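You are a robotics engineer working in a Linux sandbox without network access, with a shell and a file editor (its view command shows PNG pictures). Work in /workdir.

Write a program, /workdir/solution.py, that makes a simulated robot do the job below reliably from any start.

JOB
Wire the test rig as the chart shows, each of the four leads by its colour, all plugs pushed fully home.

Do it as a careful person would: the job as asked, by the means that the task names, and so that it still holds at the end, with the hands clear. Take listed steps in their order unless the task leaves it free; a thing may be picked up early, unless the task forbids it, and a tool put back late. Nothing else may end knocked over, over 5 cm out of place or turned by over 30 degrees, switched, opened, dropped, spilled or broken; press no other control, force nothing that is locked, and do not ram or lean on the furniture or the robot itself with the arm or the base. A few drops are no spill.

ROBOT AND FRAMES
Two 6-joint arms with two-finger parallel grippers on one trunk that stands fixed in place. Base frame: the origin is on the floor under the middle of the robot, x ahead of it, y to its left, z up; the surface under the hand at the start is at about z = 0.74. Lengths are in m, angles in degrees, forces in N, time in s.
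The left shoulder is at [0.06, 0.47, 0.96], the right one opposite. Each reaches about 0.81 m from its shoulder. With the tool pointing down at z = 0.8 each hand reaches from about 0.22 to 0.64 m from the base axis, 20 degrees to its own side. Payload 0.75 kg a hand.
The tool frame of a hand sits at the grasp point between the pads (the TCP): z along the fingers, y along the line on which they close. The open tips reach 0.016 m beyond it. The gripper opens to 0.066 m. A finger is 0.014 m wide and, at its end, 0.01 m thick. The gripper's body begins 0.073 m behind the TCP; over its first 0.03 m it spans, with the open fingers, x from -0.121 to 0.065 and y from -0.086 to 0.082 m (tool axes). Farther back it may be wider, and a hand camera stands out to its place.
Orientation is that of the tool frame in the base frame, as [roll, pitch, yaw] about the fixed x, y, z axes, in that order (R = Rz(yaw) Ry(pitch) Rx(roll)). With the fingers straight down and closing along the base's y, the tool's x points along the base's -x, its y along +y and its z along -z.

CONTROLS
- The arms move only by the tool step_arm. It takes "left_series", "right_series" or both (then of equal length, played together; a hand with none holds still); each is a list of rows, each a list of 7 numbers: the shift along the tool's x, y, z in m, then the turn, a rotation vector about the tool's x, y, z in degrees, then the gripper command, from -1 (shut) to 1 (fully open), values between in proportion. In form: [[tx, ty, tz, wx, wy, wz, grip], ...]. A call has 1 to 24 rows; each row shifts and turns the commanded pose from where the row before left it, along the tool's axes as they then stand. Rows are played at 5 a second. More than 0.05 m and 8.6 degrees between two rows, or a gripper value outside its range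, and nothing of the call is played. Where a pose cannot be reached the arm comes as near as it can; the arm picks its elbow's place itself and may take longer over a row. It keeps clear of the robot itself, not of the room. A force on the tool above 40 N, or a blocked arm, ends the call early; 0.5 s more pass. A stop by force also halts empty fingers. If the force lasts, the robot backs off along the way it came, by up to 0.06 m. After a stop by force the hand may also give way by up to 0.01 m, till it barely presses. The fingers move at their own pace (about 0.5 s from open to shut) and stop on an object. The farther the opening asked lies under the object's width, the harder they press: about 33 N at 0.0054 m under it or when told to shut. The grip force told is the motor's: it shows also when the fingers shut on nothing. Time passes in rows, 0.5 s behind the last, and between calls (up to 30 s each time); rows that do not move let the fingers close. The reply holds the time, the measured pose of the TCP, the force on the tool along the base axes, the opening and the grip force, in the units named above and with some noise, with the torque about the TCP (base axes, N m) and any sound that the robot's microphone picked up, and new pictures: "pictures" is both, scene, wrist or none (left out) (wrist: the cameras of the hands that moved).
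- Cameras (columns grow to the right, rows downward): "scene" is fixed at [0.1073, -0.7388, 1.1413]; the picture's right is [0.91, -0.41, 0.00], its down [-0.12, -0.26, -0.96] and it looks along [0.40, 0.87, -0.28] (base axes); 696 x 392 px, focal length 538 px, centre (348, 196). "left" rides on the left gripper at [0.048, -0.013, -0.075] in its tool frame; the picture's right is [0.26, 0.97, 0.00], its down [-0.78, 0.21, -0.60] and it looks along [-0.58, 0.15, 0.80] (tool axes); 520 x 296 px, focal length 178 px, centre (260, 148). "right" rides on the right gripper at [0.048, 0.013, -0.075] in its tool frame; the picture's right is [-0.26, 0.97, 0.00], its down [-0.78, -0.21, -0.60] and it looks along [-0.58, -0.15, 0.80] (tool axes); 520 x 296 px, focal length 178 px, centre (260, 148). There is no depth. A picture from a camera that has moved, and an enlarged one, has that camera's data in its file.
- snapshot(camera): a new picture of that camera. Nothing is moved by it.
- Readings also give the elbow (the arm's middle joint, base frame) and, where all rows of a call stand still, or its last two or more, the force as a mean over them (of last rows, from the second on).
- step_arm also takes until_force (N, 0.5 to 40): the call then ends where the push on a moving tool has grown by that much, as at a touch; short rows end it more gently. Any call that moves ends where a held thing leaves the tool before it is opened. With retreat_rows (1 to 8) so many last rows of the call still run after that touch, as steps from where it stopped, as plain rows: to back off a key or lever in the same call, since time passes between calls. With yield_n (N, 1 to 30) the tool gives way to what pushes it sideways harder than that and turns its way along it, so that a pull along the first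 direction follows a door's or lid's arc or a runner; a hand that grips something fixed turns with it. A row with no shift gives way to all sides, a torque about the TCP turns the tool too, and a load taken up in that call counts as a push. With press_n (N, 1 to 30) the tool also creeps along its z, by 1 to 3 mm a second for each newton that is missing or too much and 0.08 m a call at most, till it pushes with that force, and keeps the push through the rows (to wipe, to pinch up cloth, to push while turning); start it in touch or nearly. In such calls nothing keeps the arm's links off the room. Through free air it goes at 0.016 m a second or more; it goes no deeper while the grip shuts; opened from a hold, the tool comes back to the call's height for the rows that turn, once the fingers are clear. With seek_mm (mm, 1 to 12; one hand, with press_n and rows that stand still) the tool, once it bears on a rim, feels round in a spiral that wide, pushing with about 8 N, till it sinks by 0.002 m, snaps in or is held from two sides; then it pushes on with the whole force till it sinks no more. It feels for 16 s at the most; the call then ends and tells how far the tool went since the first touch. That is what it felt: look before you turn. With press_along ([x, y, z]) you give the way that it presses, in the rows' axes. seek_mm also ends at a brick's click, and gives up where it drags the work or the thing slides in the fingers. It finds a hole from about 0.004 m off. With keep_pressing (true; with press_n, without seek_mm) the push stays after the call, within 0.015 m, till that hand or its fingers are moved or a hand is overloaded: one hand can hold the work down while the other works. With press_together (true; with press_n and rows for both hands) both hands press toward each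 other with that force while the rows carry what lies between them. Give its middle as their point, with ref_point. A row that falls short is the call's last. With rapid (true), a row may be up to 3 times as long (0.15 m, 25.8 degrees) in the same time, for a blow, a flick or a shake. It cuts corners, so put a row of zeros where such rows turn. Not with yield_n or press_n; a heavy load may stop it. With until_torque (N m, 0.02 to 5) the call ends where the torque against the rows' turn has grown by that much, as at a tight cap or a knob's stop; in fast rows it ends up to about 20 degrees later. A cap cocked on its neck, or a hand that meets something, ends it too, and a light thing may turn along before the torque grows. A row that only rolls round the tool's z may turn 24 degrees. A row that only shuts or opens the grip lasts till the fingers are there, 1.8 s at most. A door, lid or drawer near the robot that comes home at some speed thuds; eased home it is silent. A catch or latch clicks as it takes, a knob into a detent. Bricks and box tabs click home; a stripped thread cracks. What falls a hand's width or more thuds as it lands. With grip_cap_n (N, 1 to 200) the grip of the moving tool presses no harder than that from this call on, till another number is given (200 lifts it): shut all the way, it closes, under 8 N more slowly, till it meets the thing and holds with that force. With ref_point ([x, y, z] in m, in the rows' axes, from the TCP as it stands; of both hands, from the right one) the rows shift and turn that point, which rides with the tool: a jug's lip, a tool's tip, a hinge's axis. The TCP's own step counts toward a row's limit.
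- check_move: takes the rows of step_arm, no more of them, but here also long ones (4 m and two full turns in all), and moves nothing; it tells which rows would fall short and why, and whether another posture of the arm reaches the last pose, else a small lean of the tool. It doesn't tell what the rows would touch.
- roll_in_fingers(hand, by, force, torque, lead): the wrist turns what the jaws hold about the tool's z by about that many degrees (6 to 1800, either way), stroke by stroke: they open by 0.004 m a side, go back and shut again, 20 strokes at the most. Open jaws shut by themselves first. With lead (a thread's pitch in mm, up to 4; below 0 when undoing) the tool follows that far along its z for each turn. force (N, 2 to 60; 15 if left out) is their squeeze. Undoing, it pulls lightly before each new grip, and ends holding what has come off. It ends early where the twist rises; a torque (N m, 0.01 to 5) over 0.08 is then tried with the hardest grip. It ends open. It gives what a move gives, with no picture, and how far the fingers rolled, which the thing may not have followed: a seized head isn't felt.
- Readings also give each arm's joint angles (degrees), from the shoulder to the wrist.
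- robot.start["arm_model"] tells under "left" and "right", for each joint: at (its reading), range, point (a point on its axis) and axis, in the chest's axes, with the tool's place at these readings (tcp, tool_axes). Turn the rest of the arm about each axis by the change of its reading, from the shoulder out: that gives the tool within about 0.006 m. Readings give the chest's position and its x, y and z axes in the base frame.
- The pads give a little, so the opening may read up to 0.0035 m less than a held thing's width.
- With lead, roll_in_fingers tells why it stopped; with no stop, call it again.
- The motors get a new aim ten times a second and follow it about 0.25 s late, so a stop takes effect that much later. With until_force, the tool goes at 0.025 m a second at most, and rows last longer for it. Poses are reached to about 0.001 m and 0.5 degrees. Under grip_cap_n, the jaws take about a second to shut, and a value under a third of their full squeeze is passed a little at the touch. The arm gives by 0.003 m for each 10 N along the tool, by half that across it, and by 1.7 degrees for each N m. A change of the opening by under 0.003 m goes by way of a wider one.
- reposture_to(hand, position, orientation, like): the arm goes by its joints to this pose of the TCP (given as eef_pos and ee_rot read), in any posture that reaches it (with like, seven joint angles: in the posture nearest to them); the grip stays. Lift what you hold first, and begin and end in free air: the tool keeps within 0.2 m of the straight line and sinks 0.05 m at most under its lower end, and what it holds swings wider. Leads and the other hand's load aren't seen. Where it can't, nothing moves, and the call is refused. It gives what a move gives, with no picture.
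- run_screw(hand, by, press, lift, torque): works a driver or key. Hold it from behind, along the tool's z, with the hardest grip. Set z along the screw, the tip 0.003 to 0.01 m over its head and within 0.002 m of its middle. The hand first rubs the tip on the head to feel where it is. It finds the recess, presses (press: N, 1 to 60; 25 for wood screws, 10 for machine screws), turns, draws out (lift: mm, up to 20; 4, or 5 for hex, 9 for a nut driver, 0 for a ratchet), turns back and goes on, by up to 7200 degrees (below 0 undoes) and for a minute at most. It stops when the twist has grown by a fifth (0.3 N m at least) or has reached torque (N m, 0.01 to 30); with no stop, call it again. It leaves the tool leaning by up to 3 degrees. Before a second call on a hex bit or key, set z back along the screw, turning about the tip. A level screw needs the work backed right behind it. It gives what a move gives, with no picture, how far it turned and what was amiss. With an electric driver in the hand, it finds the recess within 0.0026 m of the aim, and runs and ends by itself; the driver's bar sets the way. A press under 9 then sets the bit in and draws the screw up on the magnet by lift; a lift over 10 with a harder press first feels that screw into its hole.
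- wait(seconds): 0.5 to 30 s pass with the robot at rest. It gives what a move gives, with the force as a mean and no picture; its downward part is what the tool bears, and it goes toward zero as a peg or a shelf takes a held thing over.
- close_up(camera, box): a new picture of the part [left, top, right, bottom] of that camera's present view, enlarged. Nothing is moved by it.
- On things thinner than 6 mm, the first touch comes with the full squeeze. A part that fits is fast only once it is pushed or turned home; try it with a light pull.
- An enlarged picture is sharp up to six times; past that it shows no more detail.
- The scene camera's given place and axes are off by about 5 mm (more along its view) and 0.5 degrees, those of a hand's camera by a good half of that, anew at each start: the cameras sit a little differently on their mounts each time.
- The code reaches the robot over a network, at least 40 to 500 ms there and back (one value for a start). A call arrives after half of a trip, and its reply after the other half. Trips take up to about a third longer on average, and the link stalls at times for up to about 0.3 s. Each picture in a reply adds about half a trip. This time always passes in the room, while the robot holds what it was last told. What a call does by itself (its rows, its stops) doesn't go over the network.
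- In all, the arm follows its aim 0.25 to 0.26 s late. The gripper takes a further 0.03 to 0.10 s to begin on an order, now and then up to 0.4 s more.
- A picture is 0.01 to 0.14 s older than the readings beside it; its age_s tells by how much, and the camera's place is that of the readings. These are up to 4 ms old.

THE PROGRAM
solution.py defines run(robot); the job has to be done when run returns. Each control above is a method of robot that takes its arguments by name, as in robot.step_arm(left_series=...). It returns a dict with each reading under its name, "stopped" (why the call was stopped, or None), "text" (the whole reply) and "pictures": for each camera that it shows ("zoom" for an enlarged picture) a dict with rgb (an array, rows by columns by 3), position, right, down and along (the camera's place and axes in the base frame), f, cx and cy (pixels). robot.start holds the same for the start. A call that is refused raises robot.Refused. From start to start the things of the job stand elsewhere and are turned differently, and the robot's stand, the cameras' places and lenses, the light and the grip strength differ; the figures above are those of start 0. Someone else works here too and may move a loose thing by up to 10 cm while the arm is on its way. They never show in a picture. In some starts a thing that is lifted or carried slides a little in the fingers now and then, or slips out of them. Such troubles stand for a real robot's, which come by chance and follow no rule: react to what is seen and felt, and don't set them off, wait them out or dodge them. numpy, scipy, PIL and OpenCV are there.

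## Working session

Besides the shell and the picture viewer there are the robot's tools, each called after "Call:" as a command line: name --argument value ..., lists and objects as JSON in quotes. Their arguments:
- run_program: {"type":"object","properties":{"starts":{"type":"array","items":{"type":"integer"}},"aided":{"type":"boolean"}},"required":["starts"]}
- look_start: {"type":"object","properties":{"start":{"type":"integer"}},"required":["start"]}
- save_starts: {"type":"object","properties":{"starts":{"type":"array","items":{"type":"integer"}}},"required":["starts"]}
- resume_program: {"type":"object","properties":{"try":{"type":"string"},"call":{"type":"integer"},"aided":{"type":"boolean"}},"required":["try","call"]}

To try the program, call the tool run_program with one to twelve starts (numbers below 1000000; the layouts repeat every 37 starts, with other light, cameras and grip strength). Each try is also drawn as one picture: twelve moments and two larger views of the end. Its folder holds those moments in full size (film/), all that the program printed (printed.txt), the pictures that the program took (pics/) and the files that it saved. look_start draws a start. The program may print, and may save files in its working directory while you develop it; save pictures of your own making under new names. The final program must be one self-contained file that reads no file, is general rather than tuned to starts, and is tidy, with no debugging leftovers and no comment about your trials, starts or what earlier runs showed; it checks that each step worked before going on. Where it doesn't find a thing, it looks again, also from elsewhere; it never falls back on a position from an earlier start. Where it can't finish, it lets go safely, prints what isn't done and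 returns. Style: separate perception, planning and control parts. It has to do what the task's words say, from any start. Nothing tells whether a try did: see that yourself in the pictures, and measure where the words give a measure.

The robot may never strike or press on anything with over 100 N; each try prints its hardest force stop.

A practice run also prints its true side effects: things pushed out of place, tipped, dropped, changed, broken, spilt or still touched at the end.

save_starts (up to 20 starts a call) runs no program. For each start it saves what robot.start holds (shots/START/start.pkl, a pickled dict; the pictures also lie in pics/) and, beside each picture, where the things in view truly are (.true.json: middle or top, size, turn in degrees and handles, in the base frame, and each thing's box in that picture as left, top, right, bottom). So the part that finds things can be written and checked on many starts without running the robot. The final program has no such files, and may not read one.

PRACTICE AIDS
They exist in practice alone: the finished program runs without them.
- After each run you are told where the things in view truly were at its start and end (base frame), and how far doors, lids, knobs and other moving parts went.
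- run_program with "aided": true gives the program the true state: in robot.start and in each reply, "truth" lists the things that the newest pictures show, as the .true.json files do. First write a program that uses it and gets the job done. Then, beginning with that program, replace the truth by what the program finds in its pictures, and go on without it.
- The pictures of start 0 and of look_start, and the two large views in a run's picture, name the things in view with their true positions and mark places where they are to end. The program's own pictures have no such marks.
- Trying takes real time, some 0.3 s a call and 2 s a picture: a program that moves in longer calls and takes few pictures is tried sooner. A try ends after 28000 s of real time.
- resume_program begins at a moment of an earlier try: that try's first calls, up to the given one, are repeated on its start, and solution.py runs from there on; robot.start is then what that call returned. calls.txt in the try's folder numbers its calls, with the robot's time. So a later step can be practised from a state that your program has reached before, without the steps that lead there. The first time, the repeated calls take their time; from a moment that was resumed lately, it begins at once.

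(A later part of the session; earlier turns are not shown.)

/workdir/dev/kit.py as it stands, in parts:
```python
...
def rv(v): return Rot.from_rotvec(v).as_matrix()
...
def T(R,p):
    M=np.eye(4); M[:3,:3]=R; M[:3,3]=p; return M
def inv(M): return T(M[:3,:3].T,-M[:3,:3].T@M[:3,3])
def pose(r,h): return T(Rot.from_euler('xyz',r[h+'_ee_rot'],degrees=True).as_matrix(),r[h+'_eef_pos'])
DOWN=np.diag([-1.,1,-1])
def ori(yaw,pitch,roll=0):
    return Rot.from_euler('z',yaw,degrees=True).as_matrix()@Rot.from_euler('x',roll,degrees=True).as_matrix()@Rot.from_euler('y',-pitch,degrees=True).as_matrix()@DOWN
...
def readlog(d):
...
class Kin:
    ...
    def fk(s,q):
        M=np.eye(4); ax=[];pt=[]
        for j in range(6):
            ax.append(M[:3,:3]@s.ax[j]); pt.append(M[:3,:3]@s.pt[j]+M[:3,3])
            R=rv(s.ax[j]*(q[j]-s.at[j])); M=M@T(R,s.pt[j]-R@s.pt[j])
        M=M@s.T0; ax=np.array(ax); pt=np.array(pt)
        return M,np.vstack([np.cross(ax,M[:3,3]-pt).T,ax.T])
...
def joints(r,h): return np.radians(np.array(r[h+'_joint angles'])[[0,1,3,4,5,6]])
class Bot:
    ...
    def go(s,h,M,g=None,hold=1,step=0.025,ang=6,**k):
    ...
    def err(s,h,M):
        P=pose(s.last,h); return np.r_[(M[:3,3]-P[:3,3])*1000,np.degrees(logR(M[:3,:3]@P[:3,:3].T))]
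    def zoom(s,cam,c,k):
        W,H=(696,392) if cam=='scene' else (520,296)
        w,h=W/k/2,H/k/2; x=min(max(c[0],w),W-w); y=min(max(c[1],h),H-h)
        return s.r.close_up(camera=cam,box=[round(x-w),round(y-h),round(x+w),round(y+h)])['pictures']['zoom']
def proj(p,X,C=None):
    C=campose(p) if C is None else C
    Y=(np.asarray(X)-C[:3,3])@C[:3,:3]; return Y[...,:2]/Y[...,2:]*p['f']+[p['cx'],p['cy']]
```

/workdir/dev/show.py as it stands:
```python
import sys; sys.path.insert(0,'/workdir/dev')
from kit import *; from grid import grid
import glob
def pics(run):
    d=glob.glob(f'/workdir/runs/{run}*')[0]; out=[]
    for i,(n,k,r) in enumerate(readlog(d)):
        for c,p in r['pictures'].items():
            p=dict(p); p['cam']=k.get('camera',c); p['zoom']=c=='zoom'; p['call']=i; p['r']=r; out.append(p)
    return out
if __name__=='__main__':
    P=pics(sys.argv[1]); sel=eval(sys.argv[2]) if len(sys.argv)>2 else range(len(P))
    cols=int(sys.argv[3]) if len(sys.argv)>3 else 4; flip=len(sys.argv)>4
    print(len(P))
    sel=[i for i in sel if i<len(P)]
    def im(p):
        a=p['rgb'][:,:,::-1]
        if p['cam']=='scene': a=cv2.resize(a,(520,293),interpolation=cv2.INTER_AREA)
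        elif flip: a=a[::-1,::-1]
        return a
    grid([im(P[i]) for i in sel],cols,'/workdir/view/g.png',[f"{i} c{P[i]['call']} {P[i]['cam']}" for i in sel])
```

View /workdir/view/g.png

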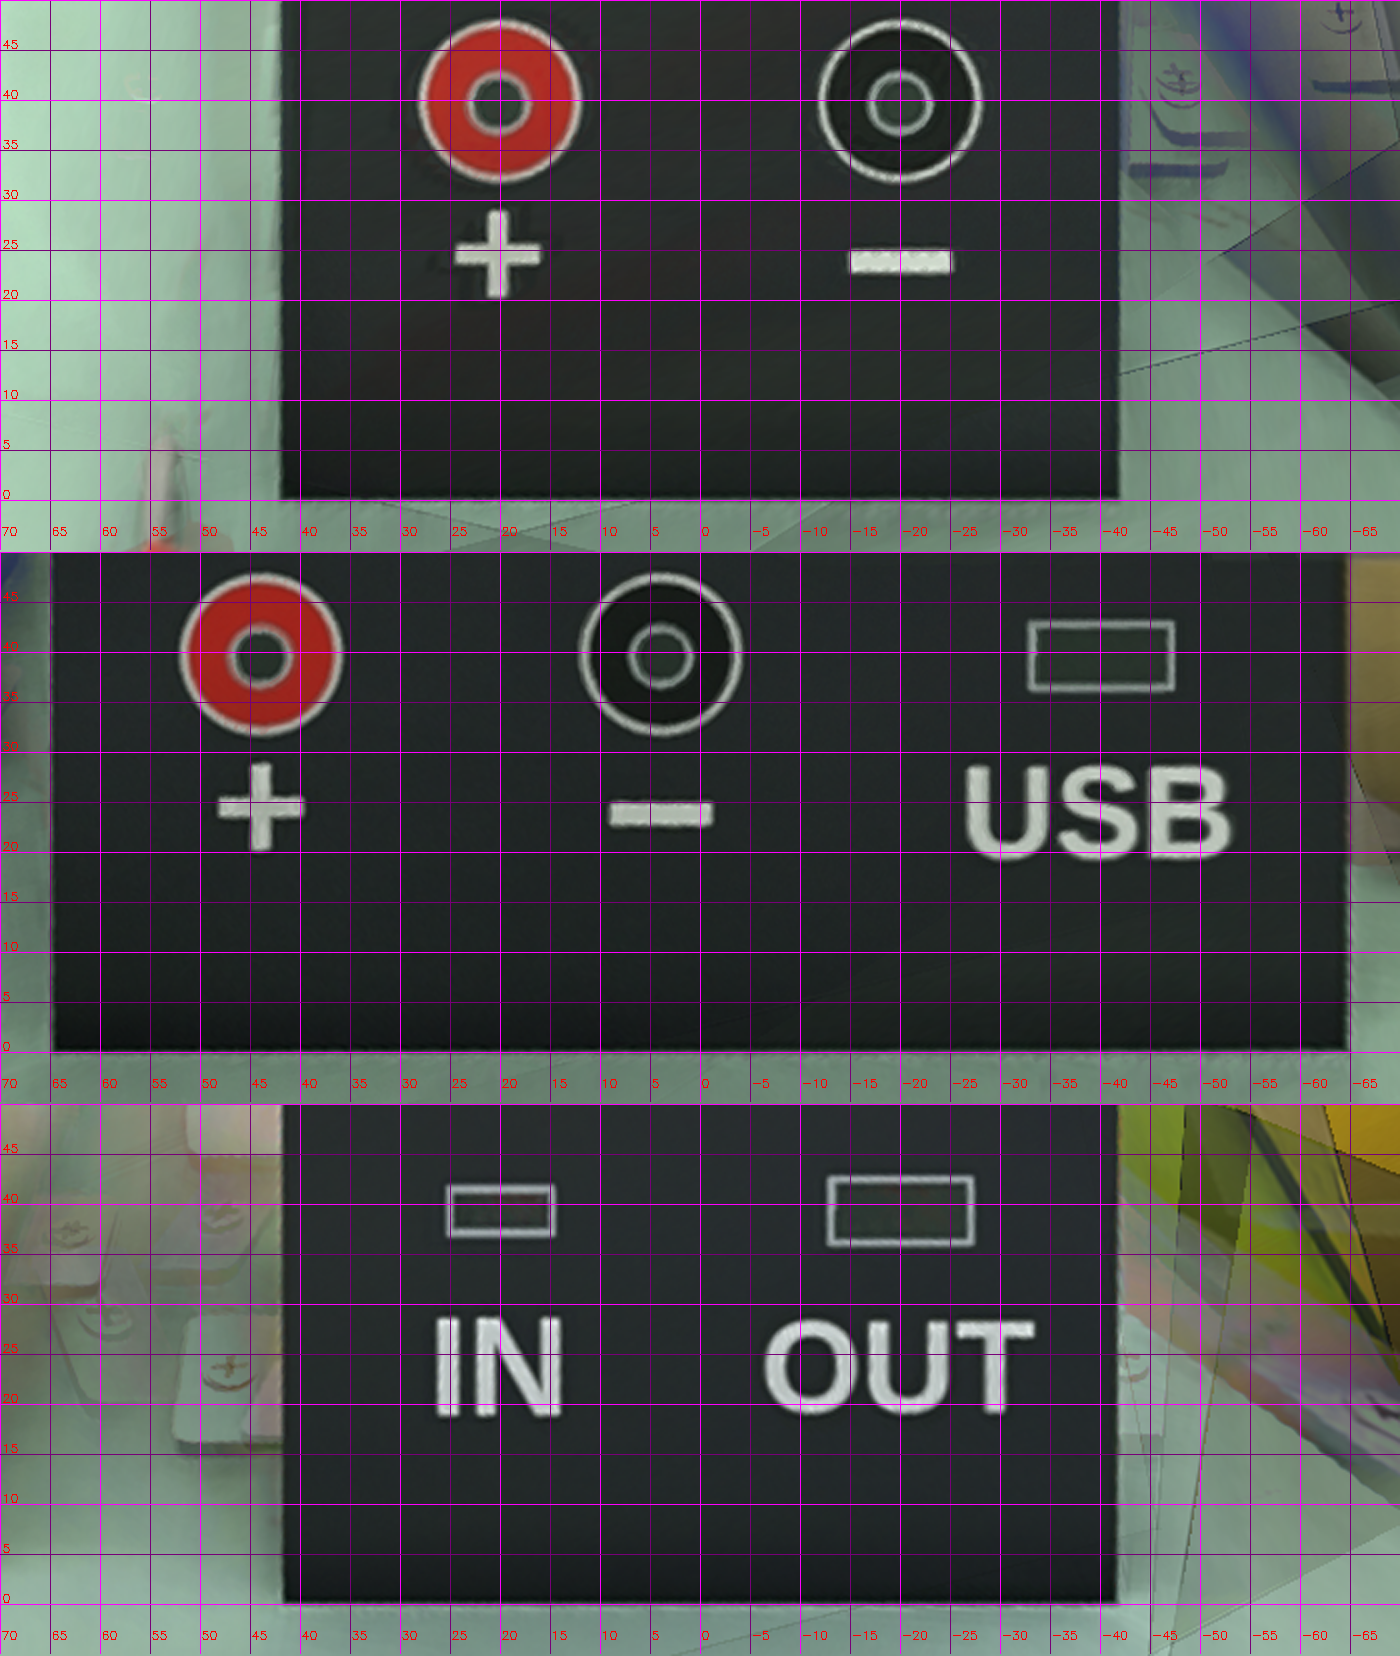

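```bash
cd /workdir; cat > solution.py <<'E'
import sys; sys.path.insert(0,'/workdir/dev')
from kit import *
def run(robot):
    b=Bot(robot)
    def view(h,tgt,yaw,pitch,dist,k,g=None):
        R=ori(yaw,pitch); cam=np.array([0.048,-0.013 if h=='left' else 0.013,-0.075]); d=np.array([-0.2,0.0,0.98])
        M=T(R,np.array(tgt)-R@(cam+d*dist))
        r=b.go(h,M,g=g,pictures='wrist'); print(h,tgt,yaw,pitch,M[:3,3],b.err(h,M),[l for l in r['text'].split('\n') if 'reach' in l])
        p=r['pictures'][h]; b.zoom(h,proj(p,tgt),k)
    b.go('left',T(DOWN,[0.33,0.33,0.98]))
    b.go('right',T(ori(0,30),[0.38,-0.2,0.92]))
    for yaw,pitch,dist in((0,45,0.16),(-25,35,0.17),(20,35,0.17),(0,15,0.2),(0,55,0.15)):
        view('right',[0.475,-0.235,0.765],yaw,pitch,dist,2.6)
    # plugs from near
    for tgt in([0.381,-0.074,0.744],[0.369,-0.13,0.743]):
        for yaw,pitch,dist in((0,0,0.13),(0,30,0.14),(80,35,0.14)):
            view('right',tgt,yaw,pitch,dist,3.5)
    for yaw,pitch,dist in((33,0,0.13),(33,30,0.14),(100,35,0.14)):
        view('right',[0.391,0.067,0.745],yaw,pitch,dist,3.5)
    # fingers
    b.go('right',T(ori(0,0),[0.33,-0.21,0.81]))
    for g in(1,0,-.5,-.7,-1):
        r=b.go('right',b.cmd['right'],g=g,hold=3,pictures='wrist'); print(g,r['right_gripper_width'])
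        b.zoom('right',(260,120),3.5)
    r=b.go('right',b.cmd['right'],g=-.5,hold=3,pictures='scene')
    p=r['pictures']['scene']; b.zoom('scene',proj(p,np.array([0.33,-0.21,0.825])),6)
    r=b.go('right',T(ori(-27,0),[0.33,-0.21,0.81]),hold=3); b.zoom('scene',proj(p,np.array([0.33,-0.21,0.825])),6)
    r=b.go('right',T(ori(63,0),[0.33,-0.21,0.81]),hold=3); b.zoom('scene',proj(p,np.array([0.33,-0.21,0.825])),6)
    # friction
    M=T(ori(0,30),[0.41,-0.07,0.80]); b.go('right',T(ori(0,30),[0.39,-0.1,0.85])); b.go('right',M); print(b.err('right',M))
    for ax in(2,1,0):
        for d in[2]*8+[-2]*14+[2]*6:
            N=b.cmd['right'].copy(); N[ax,3]+=d*1e-3; r=b.go('right',N,hold=0); print(ax,np.round((N-M)[:3,3]*1e3,1),np.round(-b.err('right',M),1),r['right_contact_force'],r['t'])
E
```

```text
(no output)
```

Call:
run_program --starts '[0]'

```text
start 0: the program ran to its end; ended at 158 s after 133 calls; force stops 1, the hardest at 55 N; side effects: none; picture: runs/005_start0/film.png
truly, at the start (base frame, m): red test lead middle [0.322, 0.224, 0.743]; red banana plug middle [0.403, 0.304, 0.745], turned -62.0 degrees; red banana plug middle [0.433, 0.247, 0.745], turned -62.0 degrees; black test lead middle [0.28, 0.035, 0.743]; black banana plug middle [0.355, 0.121, 0.745], turned -58.0 degrees; black banana plug middle [0.391, 0.067, 0.745], turned -57.0 degrees; white test lead middle [0.229, 0.05, 0.775]; white wide plug middle [0.325, 0.071, 0.744], turned -98.0 degrees; white narrow plug middle [0.323, 0.0, 0.744], turned -101.0 degrees; orange test lead middle [0.269, -0.094, 0.742]; orange wide plug middle [0.381, -0.074, 0.744], turned -91.0 degrees; orange narrow plug middle [0.369, -0.13, 0.743], turned -90.0 degrees;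 black contact bar middle [0.385, 0.44, 0.751], turned -90.0 degrees; yellow torch module middle [0.45, 0.44, 0.751], turned -90.0 degrees; small mid-frame middle [0.371, -0.436, 0.754], turned -90.0 degrees; green charger board middle [0.385, 0.51, 0.755], turned -90.0 degrees
truly, at the end (base frame, m): red test lead middle [0.322, 0.224, 0.743]; red banana plug middle [0.403, 0.304, 0.745], turned -62.0 degrees; red banana plug middle [0.433, 0.247, 0.745], turned -62.0 degrees; black test lead middle [0.28, 0.035, 0.743]; black banana plug middle [0.355, 0.121, 0.745], turned -58.0 degrees; black banana plug middle [0.391, 0.067, 0.745], turned -57.0 degrees; white test lead middle [0.231, 0.051, 0.774]; white wide plug middle [0.329, 0.071, 0.744], turned -99.0 degrees; white narrow plug middle [0.327, 0.0, 0.744], turned -102.0 degrees; orange test lead middle [0.269, -0.094, 0.742]; orange wide plug middle [0.381, -0.074, 0.744], turned -91.0 degrees; orange narrow plug middle [0.369, -0.13, 0.743], turned -90.0 degrees; small mid-frame middle [0.371, -0.436, 0.754], turned -90.0 degrees; black contact bar middle [0.385, 0.44, 0.751], turned -90.0 degrees; yellow-banded battery middle [0.517, -0.436, 0.753], turned -90.0 degrees; yellow torch module middle [0.45, 0.44, 0.751], turned -90.0 degrees
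1.2] 127.6
1 [ 0. -2.  0.] [  -6.9 -133.8   18.9   23.3  -12.7  -75.3] [-1.0, -1.1, -2.2] 128.6
1 [0. 0. 0.] [  -6.1 -133.2   21.1   23.6  -12.6  -75.4] [-1.8, -1.1, -2.3] 129.6
0 [2. 0. 0.] [  -4.1 -135.    22.    23.4  -12.7  -75.5] [-0.2, 1.4, -0.5] 130.6
0 [4. 0. 0.] [  -4.  -135.2   21.5   23.4  -12.7  -75.9] [1.5, 1.4, -1.7] 131.6
0 [6. 0. 0.] [  -2.4 -136.2   19.8   23.5  -12.8  -75.8] [2.2, 3.1, -1.6] 132.6
0 [8. 0. 0.] [  -2.2 -138.4   19.9   23.3  -12.7  -75.7] [3.2, 4.8, -2.3] 133.6
0 [10.  0.  0.] [  -2.8 -141.1   19.1   23.2  -12.7  -75.7] [3.2, 4.6, -2.0] 134.6
0 [12.  0.  0.] [  -3.4 -142.9   17.6   23.2  -12.6  -75.5] [2.7, 4.4, -2.4] 135.5
0 [14.  0.  0.] [  -0.7 -144.8   15.8   23.2  -12.7  -75.7] [3.1, 5.0, -2.6] 136.5
0 [16.  0.  0.] [  -0.5 -146.8   15.6   23.1  -12.6  -75.6] [3.2, 5.2, -2.6] 137.5
0 [14.  0.  0.] [  -0.5 -146.8   15.8   23.1  -12.6  -75.6] [2.0, 2.1, -3.2] 138.5
0 [12.  0.  0.] [  -0.5 -145.7   16.8   23.2  -12.7  -75.6] [-0.6, -1.8, -2.8] 139.5
0 [10.  0.  0.] [  -1.3 -144.8   18.4   23.2  -12.7  -75.6] [-0.7, -1.7, -3.0] 140.5
0 [8. 0. 0.] [  -1.6 -142.8   18.9   23.5  -12.7  -75.6] [-1.4, -1.6, -2.2] 141.5
0 [6. 0. 0.] [  -1.4 -139.8   22.1   23.6  -12.7  -75.6] [-0.5, -2.2, -1.1] 142.5
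0 [4. 0. 0.] [  -1.7 -136.4   23.1   23.8  -12.7  -75.8] [-0.9, -2.7, -1.6] 143.5
0 [2. 0. 0.] [  -1.  -134.5   24.7   23.8  -12.8  -75.7] [-1.0, -2.5, -0.4] 144.5
0 [0. 0. 0.] [  -2.  -134.7   24.8   24.1  -12.7  -75.7] [-1.1, -3.0, -0.8] 145.5
0 [-2.  0.  0.] [  -2.5 -131.7   25.9   24.2  -12.8  -75.8] [-1.6, -2.9, -0.5] 146.5
0 [-4.  0.  0.] [  -3.5 -130.1   27.5   24.2  -12.8  -75.8] [-1.6, -2.9, -0.7] 147.5
0 [-6.  0.  0.] [  -3.7 -127.6   28.8   24.4  -12.7  -75.6] [-2.0, -3.3, 0.7] 148.5
0 [-8.  0.  0.] [  -3.1 -125.2   30.2   24.7  -12.7  -75.7] [-2.8, -3.5, 0.2] 149.4
0 [-10.   0.   0.] [  -4.2 -124.4   31.6   24.6  -12.8  -75.6] [-1.8, -3.1, 0.9] 150.4
0 [-12.   0.   0.] [  -3.7 -120.7   33.6   24.9  -12.8  -75.6] [-2.3, -3.7, 1.1] 151.4
0 [-10.   0.   0.] [  -3.8 -120.4   33.6   24.9  -12.8  -75.6] [-1.4, -2.1, 0.7] 152.4
0 [-8.  0.  0.] [  -3.7 -120.3   33.4   24.9  -12.8  -75.6] [0.3, 2.1, 1.0] 153.4
0 [-6.  0.  0.] [  -2.6 -122.2   31.2   24.8  -12.6  -75.7] [0.9, 1.2, 1.9] 154.4
0 [-4.  0.  0.] [  -3.5 -126.7   29.6   24.6  -12.7  -75.6] [0.6, 1.6, 1.1] 155.4
0 [-2.  0.  0.] [  -4.6 -127.    27.7   24.3  -12.7  -75.6] [1.3, 2.1, 0.6] 156.4
0 [0. 0. 0.] [  -2.9 -128.4   26.9   24.3  -12.7  -75.6] [2.2, 2.4, 0.1] 157.4
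```

```bash
cd /workdir; head -30 runs/005_start0/printed.txt | cut -c1-400; python3 - <<'E'
import sys; sys.path.insert(0,'dev')
from kit import *
for i,(n,k,r) in enumerate(readlog('runs/005_start0')):
    if r['stopped']: print(i,r['text'])
E
python3 dev/show.py 005 "range(3,27)" 4 f
```

```text
right [0.475, -0.235, 0.765] 0 45 [ 0.4285 -0.248   0.8342] [-1.2276 -2.1    -8.045  -1.1873  0.7124 -0.0095] []
right [0.475, -0.235, 0.765] -25 35 [ 0.4323 -0.2294  0.8481] [ 0.1826 -0.5244 -3.5356 -0.7095  0.2255  0.1844] []
right [0.475, -0.235, 0.765] 20 35 [ 0.4409 -0.2613  0.8481] [ 1.0517 -1.1633  8.5644  0.262  -0.9686  0.2434] []
right [0.475, -0.235, 0.765] 0 15 [ 0.4514 -0.248   0.8839] [ 3.3103 -0.4    -3.6524 -0.6763  0.0976 -0.5818] []
right [0.475, -0.235, 0.765] 0 55 [ 0.4263 -0.248   0.821 ] [-4.2546 -3.3    -7.5578 -1.2519  0.3208  0.0945] []
right [0.381, -0.074, 0.744] 0 0 [ 0.403  -0.087   0.7964] [ 1.1    -2.4    -3.     -0.5     0.5    -0.0022] []
right [0.381, -0.074, 0.744] 0 30 [ 0.3672 -0.087   0.8079] [-1.3795  4.4    12.2668  1.1308 -0.495   0.1451] []
right [0.381, -0.074, 0.744] 80 35 [ 0.3905 -0.0953  0.8064] [ 1.6522 -0.9577 -4.8772 -0.5628  0.2644  0.0156] []
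right [0.369, -0.13, 0.743] 0 0 [ 0.391  -0.143   0.7954] [ 1.8    -1.4    -5.6    -0.5003  0.2996 -0.1013] []
right [0.369, -0.13, 0.743] 0 30 [ 0.3552 -0.143   0.8069] [-0.7795  3.3     8.4668  1.2177 -0.5968  0.3937] []
right [0.369, -0.13, 0.743] 80 35 [ 0.3785 -0.1513  0.8054] [13.2522 -2.6577  7.3228  2.0439 -1.5679 35.8162] ["right hand out of reach, approached as far as the arm can: row 9 (row 9: the arm can't take that pose from this posture; short by 0.002 m and 5.0 degrees)"]
STOP stopped in row 7 (right hand): the force on the tool passed its limit at 55 N (the readings are from after the stop); the commanded pose is now the measured one
right [0.391, 0.067, 0.745] 33 0 [0.4165 0.0681 0.7974] [-22.1689 140.0793  -5.8     -8.5624   9.6287  18.3948] []
right [0.391, 0.067, 0.745] 33 30 [0.3865 0.0486 0.8089] [-16.3761 134.6924  13.6668  -7.746    9.2428  17.3104] []
right [0.391, 0.067, 0.745] 100 35 [0.4072 0.0503 0.8074] [ -2.9472 135.7571   9.8228  -8.2116   6.1353  49.0963] ['right hand out of reach, approached as far as the arm can: row 7 (row 7: joint 4 at its end (1 is at the shoulder); short by 0.002 m and 4.0 degrees)']
1 0.0661
0 0.0331
-0.5 0.0169
-0.7 0.0101
-1 0.0
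[  4.5    134.2    -25.     -24.4986  12.7425  75.5872]
2 [0. 0. 2.] [  -4.3 -134.1   25.    24.5  -12.7  -75.6] [-1.6, -1.6, 0.4] 73.9
2 [0. 0. 4.] [  -5.1 -134.4   26.1   23.8  -12.7  -75.6] [-1.5, -2.9, -0.7] 76.0
2 [0. 0. 6.] [  -5.  -134.2   26.5   23.9  -12.6  -75.7] [-0.4, -0.7, -0.9] 77.0
2 [0. 0. 8.] [  -5.5 -134.6   27.9   23.5  -12.6  -75.8] [0.5, 1.5, -2.8] 77.9
2 [ 0.  0. 10.] [  -6.5 -134.2   27.6   23.4  -12.8  -75.7] [2.2, 1.6, -3.0] 78.9
2 [ 0.  0. 12.] [  -7.  -134.3   27.9   23.3  -12.7  -75.8] [3.6, 3.7, -4.2] 79.9
2 [ 0.  0. 14.] [  -7.6 -135.3   30.1   23.3  -12.7  -75.8] [3.4, 4.3, -2.4] 80.9
2 [ 0.  0. 16.] [  -8.7 -136.1   31.8   23.2  -12.7  -75.8] [4.0, 3.2, -3.5] 81.9
2 [ 0.  0. 14.] [  -9.1 -136.    32.    23.2  -12.7  -75.8] [2.2, 1.7, -3.1] 82.9
25 t: 41.4
left_eef_pos: [0.33, 0.3299, 0.9815]
left_ee_rot: [-180.0, -0.4, -179.7]
left_contact_force: [1.1, 0.3, 0.7]
left_torque: [-0.01, 0.06, 0.0]
left_gripper_width: 0.0657
left_gripper_force: 0.0
left_joint angles: [27.2, -8.1, 0.0, 114.5, 0.3, 74.0, 27.3]
left_elbow: [0.0764, 0.4654, 1.2646]
right_eef_pos: [0.4387, -0.072, 0.8032]
right_ee_rot: [176.0, 12.2, -165.9]
right_contact_force: [-1.6, 1.7, 4.4]
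right_torque: [-0.33, 0.11, -0.27]
right_gripper_width: 0.0661
right_gripper_force: 0.0
right_joint angles: [47.7, 41.6, 0.0, 77.8, -4.5, 48.3, 35.8]
right_elbow: [0.223, -0.2907, 1.146]
right joints allow a turn about the tool's z of: [140.0, -210.0]
chest position: [0.0, -0.0011, 0.9603]
chest axes: [[1.0, 0.0002, 0.0], [-0.0002, 1.0, 0.0], [0.0, 0.0, 1.0]]
stops so far: 1, the hardest at 55 N
stopped in row 7 (right hand): the force on the tool passed its limit at 55 N (the readings are from after the stop); the commanded pose is now the measured one
45
```

View /workdir/view/g.png

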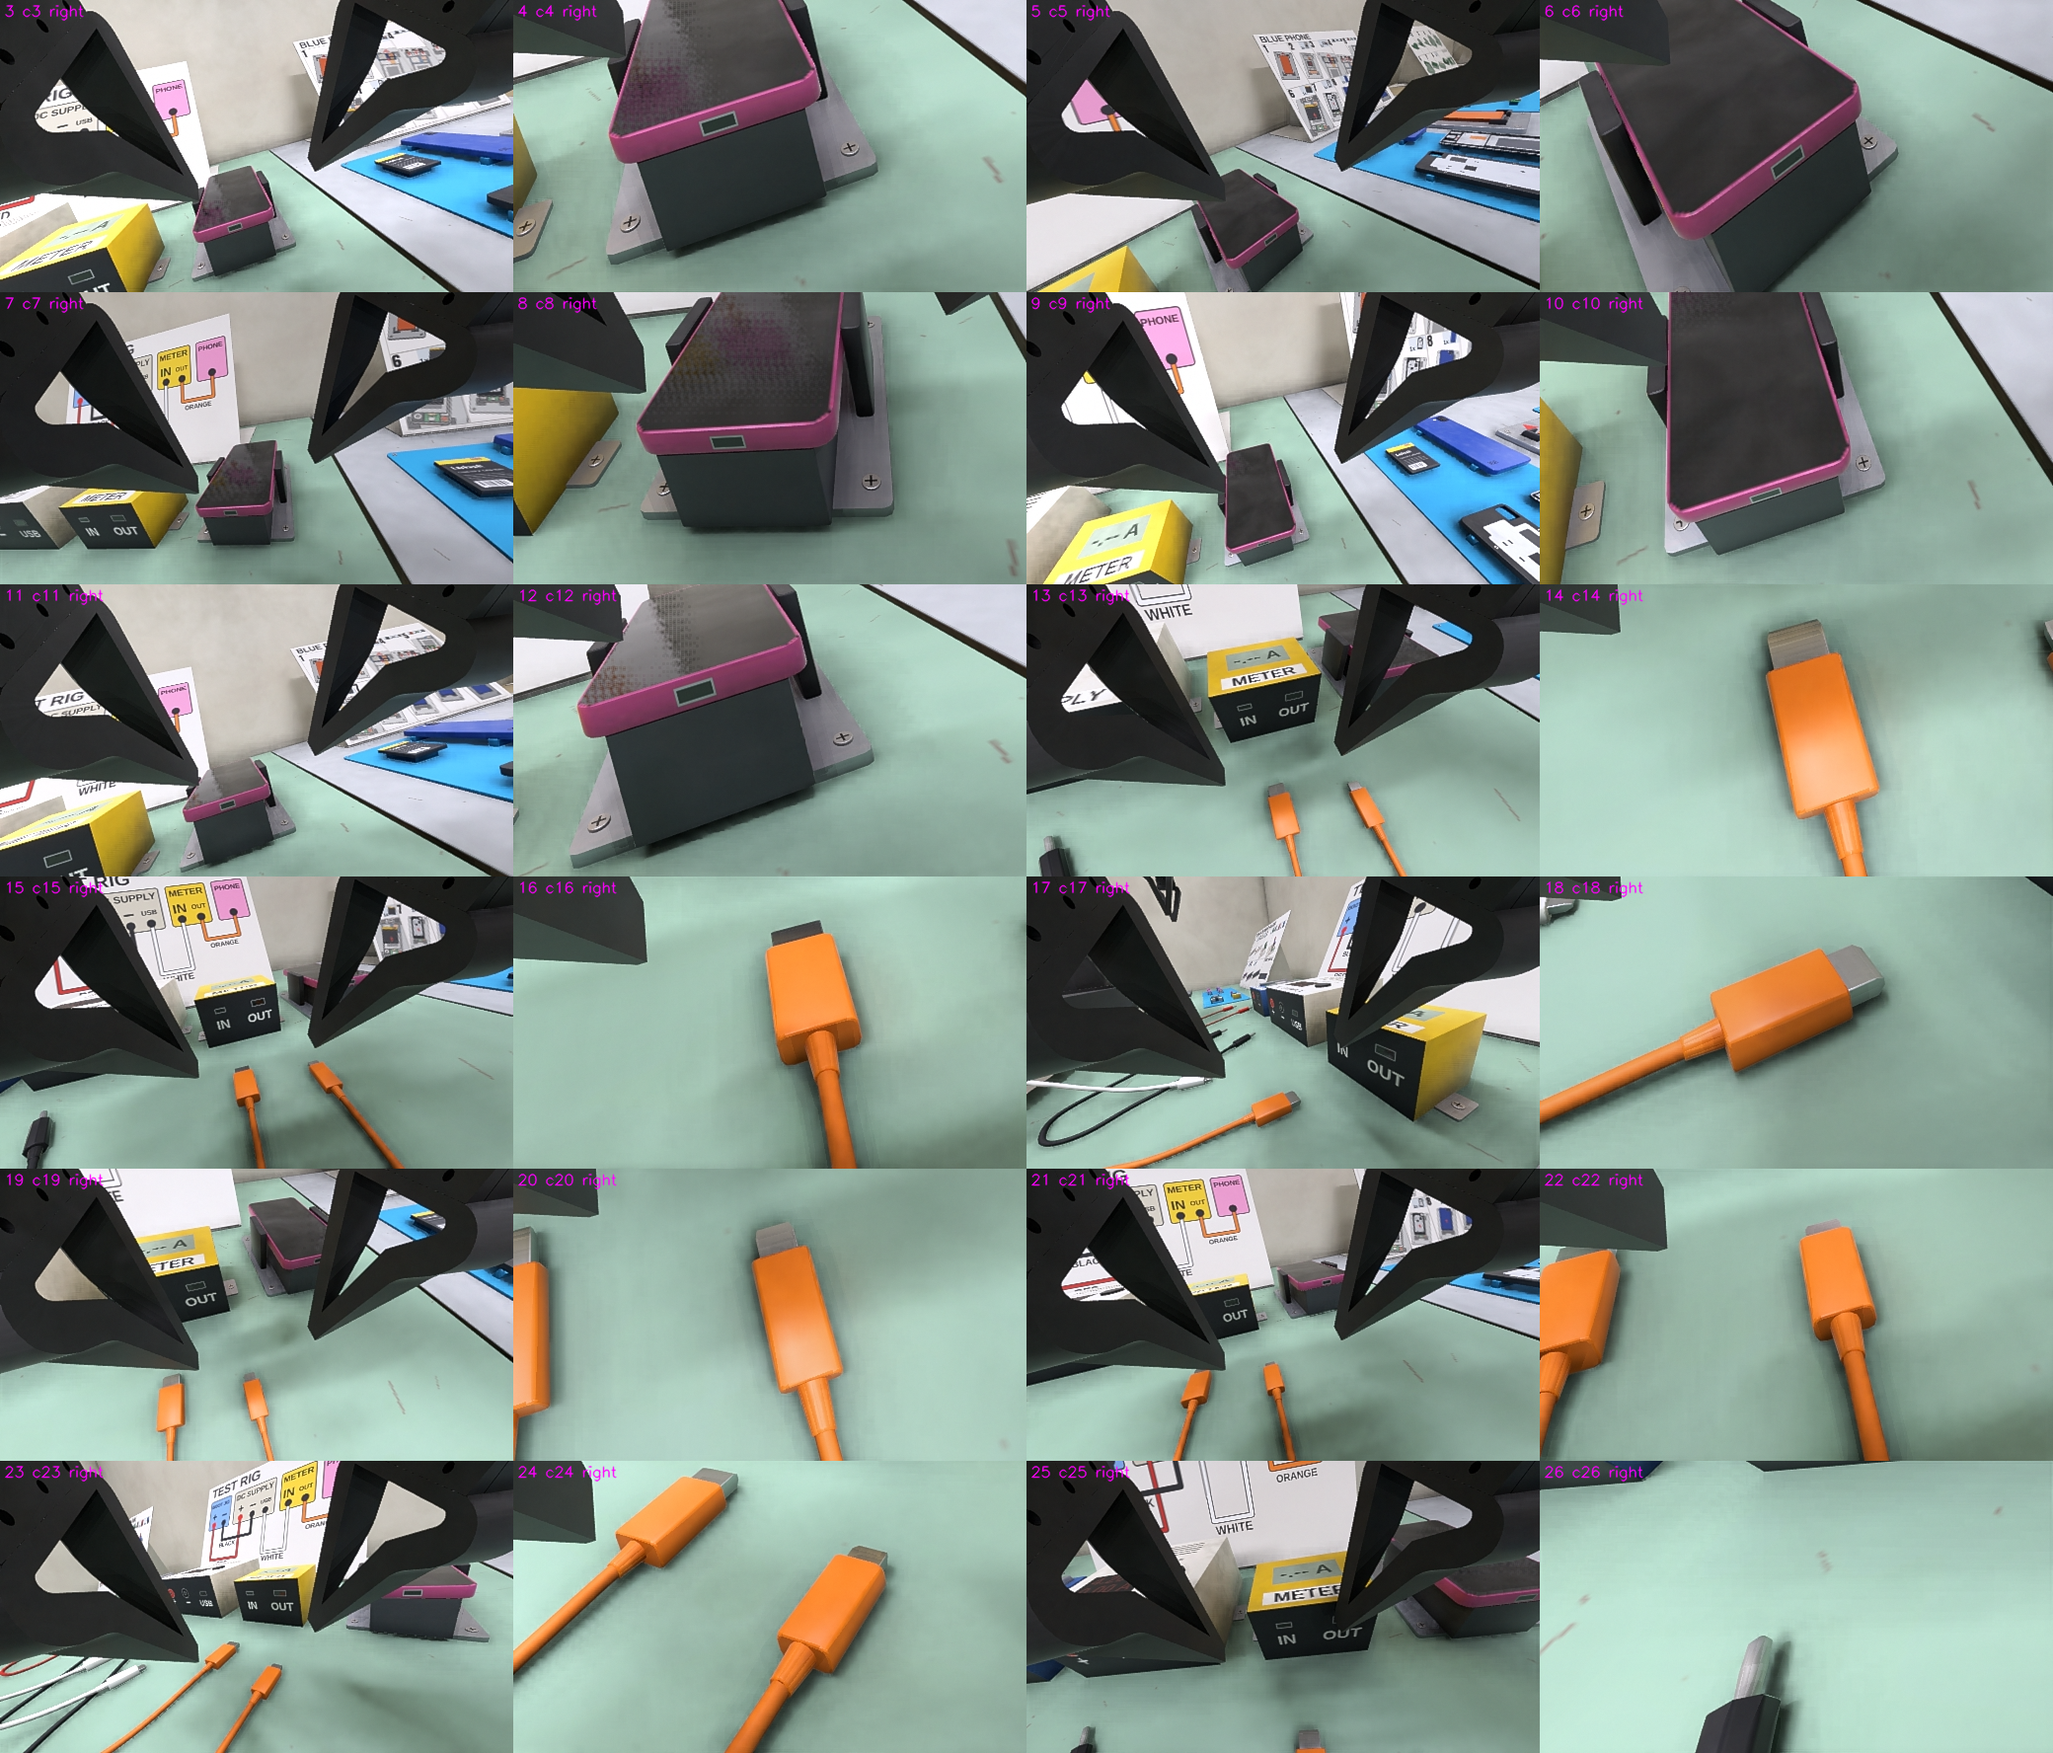

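```bash
cd /workdir; python3 dev/show.py 005 "range(27,45)" 4 f; python3 - <<'E'
import sys; sys.path.insert(0,'dev')
from kit import *
L=readlog('runs/005_start0')
print(L[23][2]['text'])
print([k for k in L[23][2]])
E
```

```text
45
t: 38.7
left_eef_pos: [0.3301, 0.3298, 0.9815]
left_ee_rot: [-180.0, -0.4, -179.7]
left_contact_force: [1.0, -1.0, -0.3]
left_torque: [0.06, 0.03, 0.01]
left_gripper_width: 0.0657
left_gripper_force: 0.1
left_joint angles: [27.2, -8.1, 0.0, 114.5, 0.3, 74.0, 27.3]
left_elbow: [0.0752, 0.4626, 1.2631]
right_eef_pos: [0.3652, -0.1486, 0.7981]
right_ee_rot: [179.5, 32.5, -136.1]
right_contact_force: [3.1, 4.2, -3.4]
right_torque: [-0.11, 0.01, -0.02]
right_gripper_width: 0.0661
right_gripper_force: 0.0
right_joint angles: [47.0, 22.4, 0.0, 123.8, -39.4, 1.7, 41.9]
right_elbow: [0.1751, -0.346, 1.2143]
right hand out of reach, approached as far as the arm can: row 9 (row 9: the arm can't take that pose from this posture; short by 0.002 m and 5.0 degrees)
right joints allow a turn about the tool's z of: [190.0, -210.0]
chest position: [0.0, -0.0012, 0.9603]
chest axes: [[1.0, 0.0, 0.0], [0.0, 1.0, 0.0], [0.0, 0.0, 1.0]]
['stopped', 'text', 't', 'left_eef_pos', 'left_ee_rot', 'left_contact_force', 'left_torque', 'left_gripper_width', 'left_gripper_force', 'left_joint angles', 'left_elbow', 'right_eef_pos', 'right_ee_rot', 'right_contact_force', 'right_torque', 'right_gripper_width', 'right_gripper_force', 'right_joint angles', 'right_elbow', 'right hand out of reach, approached as far as the arm can', "right joints allow a turn about the tool's z of", 'chest position', 'chest axes', 'pictures']
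```

View /workdir/view/g.png

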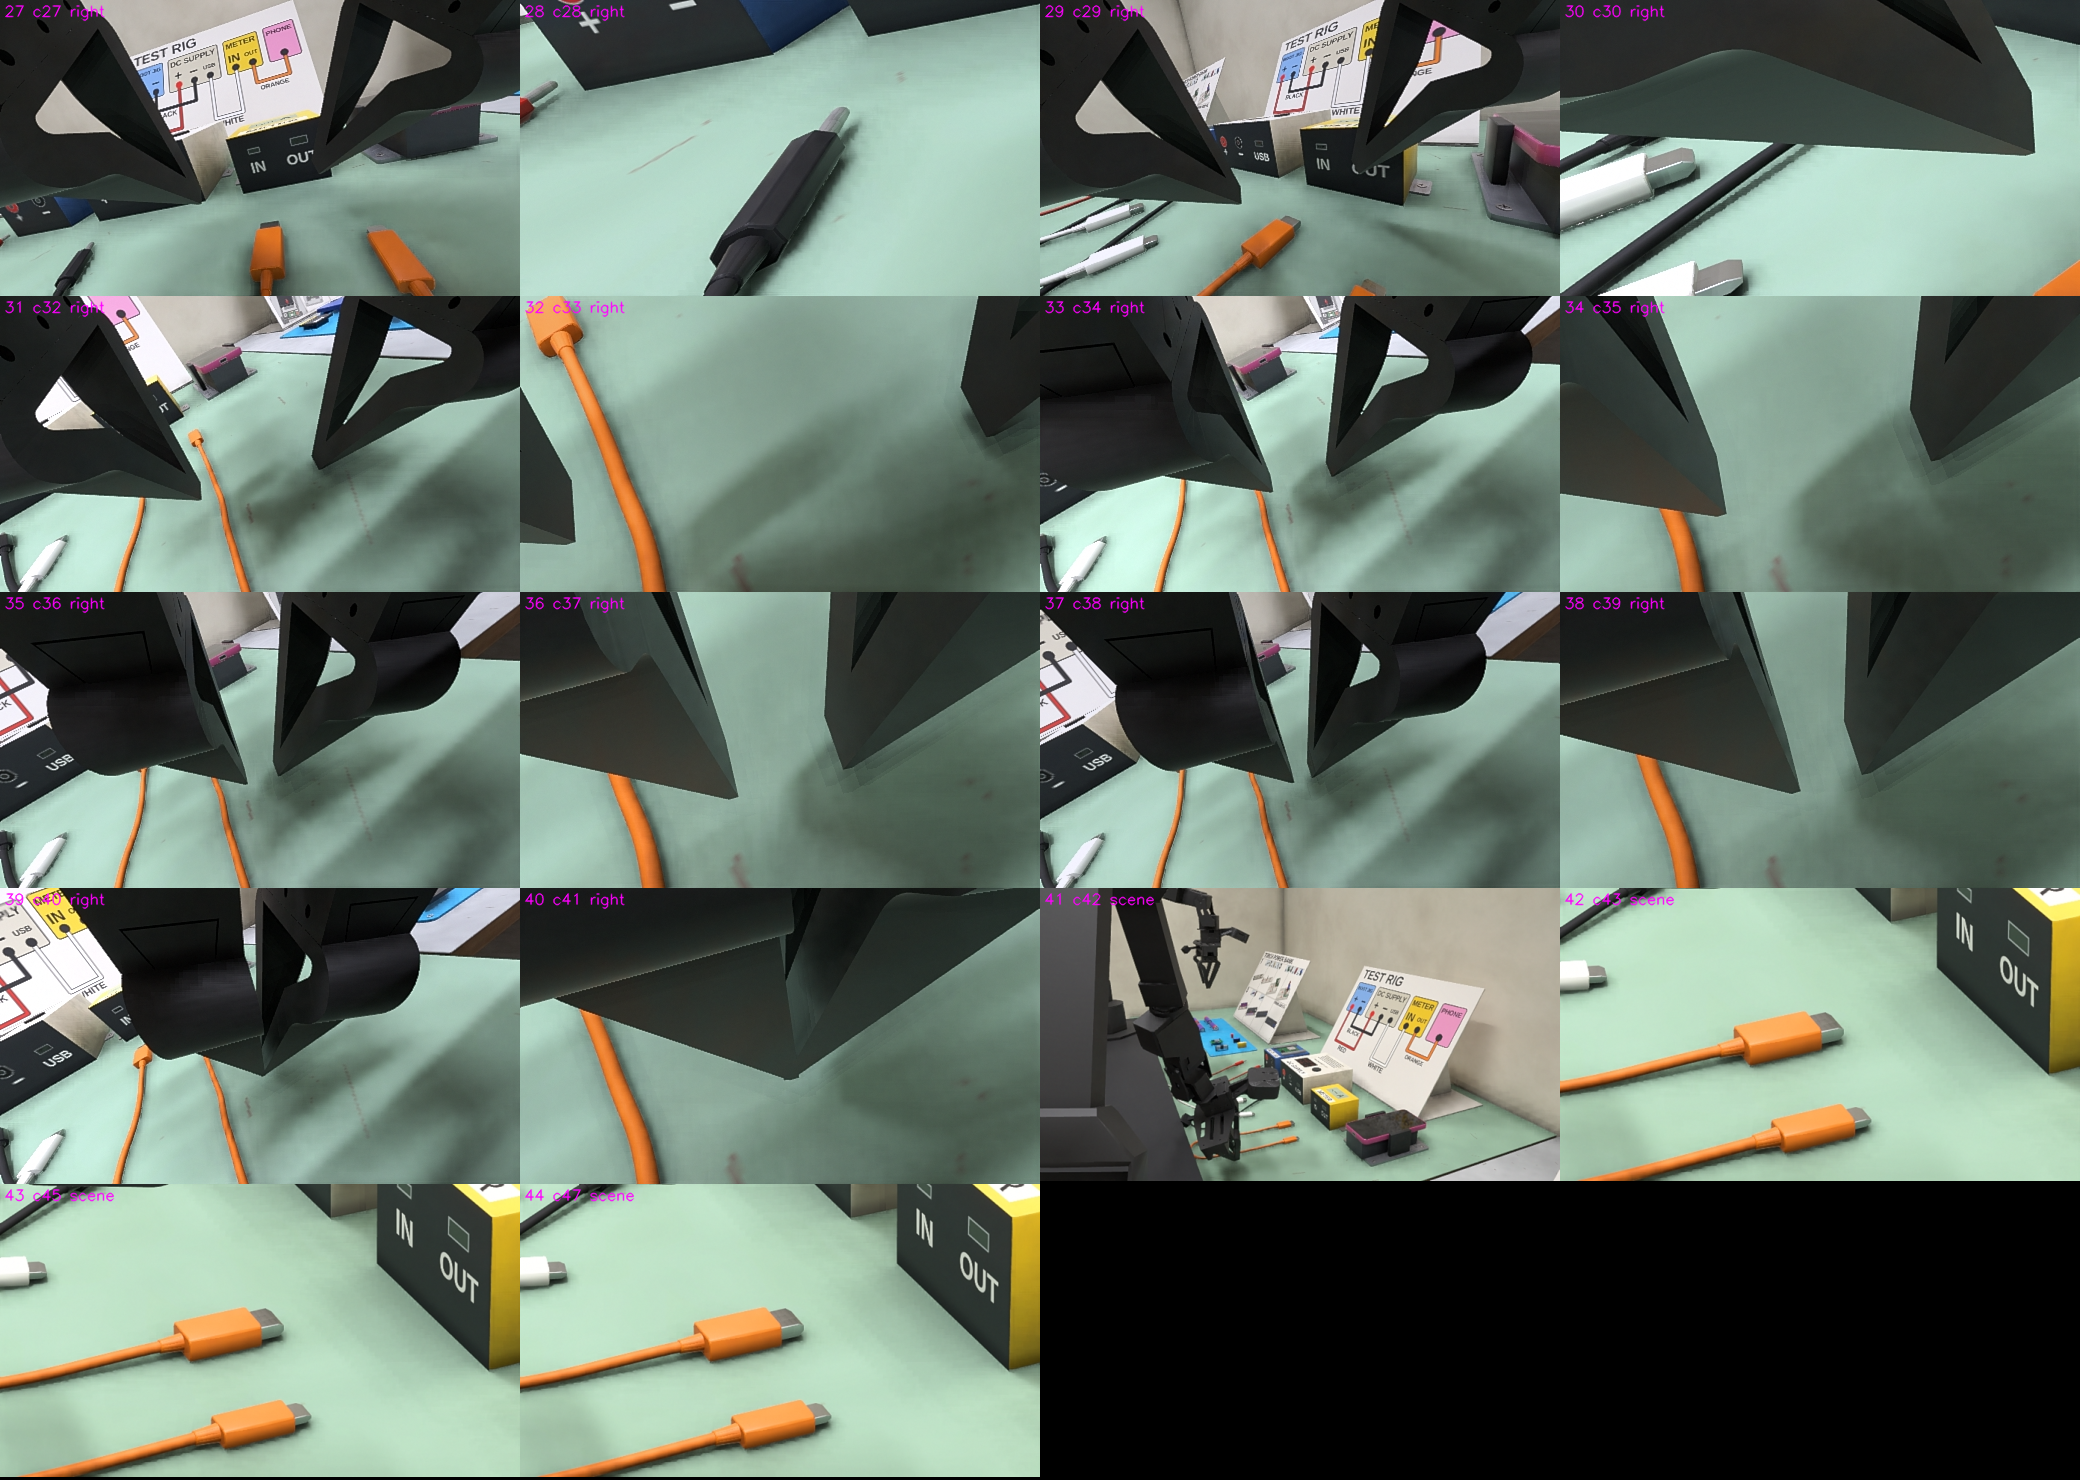

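```bash
cd /workdir; cat >> dev/kit.py <<'E'
def angle_about(ax,a,b):
    a=a-ax*(a@ax); b=b-ax*(b@ax); return np.arctan2(ax@np.cross(a,b),a@b)
def aik(k,M):
    S=k.pt[1]; E0=k.pt[2]; W0=k.pt[4]; ax=k.ax
    W=M[:3,3]+M[:3,:3]@(k.T0[:3,:3].T@(W0-k.T0[:3,3]))
    l1=np.linalg.norm(E0-S); l2=np.linalg.norm(W0-E0); d=np.zeros(6)
    c=((W-S)@(W-S)-l1*l1-l2*l2)/(2*l1*l2)
    if abs(c)>1: return None
    d[0]=angle_about(ax[0],W0-S,W-S); R=rv(ax[0]*d[0])
    d[2]=np.arccos(c)-angle_about(ax[2],E0-S,W0-E0)
    d[1]=angle_about(ax[1],E0-S+rv(ax[2]*d[2])@(W0-E0),R.T@(W-S))
    R=(R@rv(ax[1]*d[1])@rv(ax[2]*d[2])).T@M[:3,:3]@k.T0[:3,:3].T
    z0=k.T0[:3,2]; z=R@z0; f=(W0-E0)/l2
    d[3]=angle_about(ax[3],z0,z); d[4]=np.arccos(z@f)-np.arccos(z0@f)
    R=(rv(ax[3]*d[3])@rv(ax[4]*d[4])).T@R
    d[5]=angle_about(ax[5],ax[4],R@ax[4])
    return (k.at+d+np.pi)%(2*np.pi)-np.pi
E
python3 - <<'E'
import sys; sys.path.insert(0,'/workdir/dev')
from kit import *
L=readlog('/workdir/runs/004_start0')
for h in('left','right'):
  k=Kin(L[0][2],h)
  for n,kk,r in L[1::4]:
    print(h,np.degrees(aik(k,pose(r,h))).round(1),np.degrees(joints(r,h)).round(1))
E
cat > solution.py <<'E'
import sys; sys.path.insert(0,'/workdir/dev')
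from kit import *
def run(robot):
    b=Bot(robot); h='right'; k=Kin(robot.start,h)
    b.go('left',T(DOWN,[0.33,0.33,0.98]))
    M=T(ori(0,30),[0.41,-0.07,0.80]); b.go(h,T(ori(0,30),[0.39,-0.1,0.86])); b.go(h,M); print(b.err(h,M))
    q0=aik(k,M); print(np.degrees(q0)); print(k.fk(q0)[1])
    def rep(tag):
        r=b.last; print(tag,np.round((b.cmd[h]-M)[:3,3]*1e3,1),np.round(-b.err(h,M)[:3],1),'qc',np.degrees(aik(k,b.cmd[h])-q0).round(2),'q',np.degrees(aik(k,pose(r,h))-q0).round(2),r['t'])
    for ax in(2,1,0):
        for d in[1.5]*9+[-1.5]*16+[1.5]*7:
            N=b.cmd[h].copy(); N[ax,3]+=d*1e-3; b.go(h,N,hold=0); rep(ax)
    for i in range(5):
        b.last=b.r.wait(seconds=2); rep('w')
    # joint-space steps
    for j in range(6):
        q=aik(k,M); b.go(h,M,hold=0)
        for d in[.25]*6+[-.25]*11+[.25]*5:
            q[j]+=np.radians(d); b.go(h,k.fk(q)[0]@inv(k.fk(q0)[0])@M,hold=0); rep('j%d'%j)
E
```

```text
left [41.4 10.6 81.6  0.1 88.5 41.4] [41.4 10.6 81.3  0.1 88.9 41.3]
left [  34.4   11.8  132.7 -122.6    6.8  129.8] [  34.4   12.   132.7 -122.1    6.9  129.3]
left [34.9 21.4 95.7 -7.1 54.5 38.4] [34.9 21.3 96.  -7.1 54.3 38.3]
left [ 51.   23.9 112.6 -66.   18.2  85.3] [ 50.9  24.  112.5 -65.5  18.2  84.7]
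left [46.8 37.5 68.8 -7.9 67.3 49.4] [46.8 37.6 68.7 -7.9 67.3 49.4]
left [ 61.6  39.6  84.2 -46.5  32.9  71. ] [ 61.7  39.6  84.2 -46.4  32.9  70.9]
left [ 27.6  -7.2 114.3   0.1  73.3  27.5] [ 27.6  -7.1 114.3   0.2  73.2  27.5]Traceback (most recent call last):
  File "<stdin>", line 7, in <module>
  File "/workdir/dev/kit.py", line 9, in pose
    def pose(r,h): return T(Rot.from_euler('xyz',r[h+'_ee_rot'],degrees=True).as_matrix(),r[h+'_eef_pos'])
                                                 ~^^^^^^^^^^^^^
KeyError: 'left_ee_rot'
```

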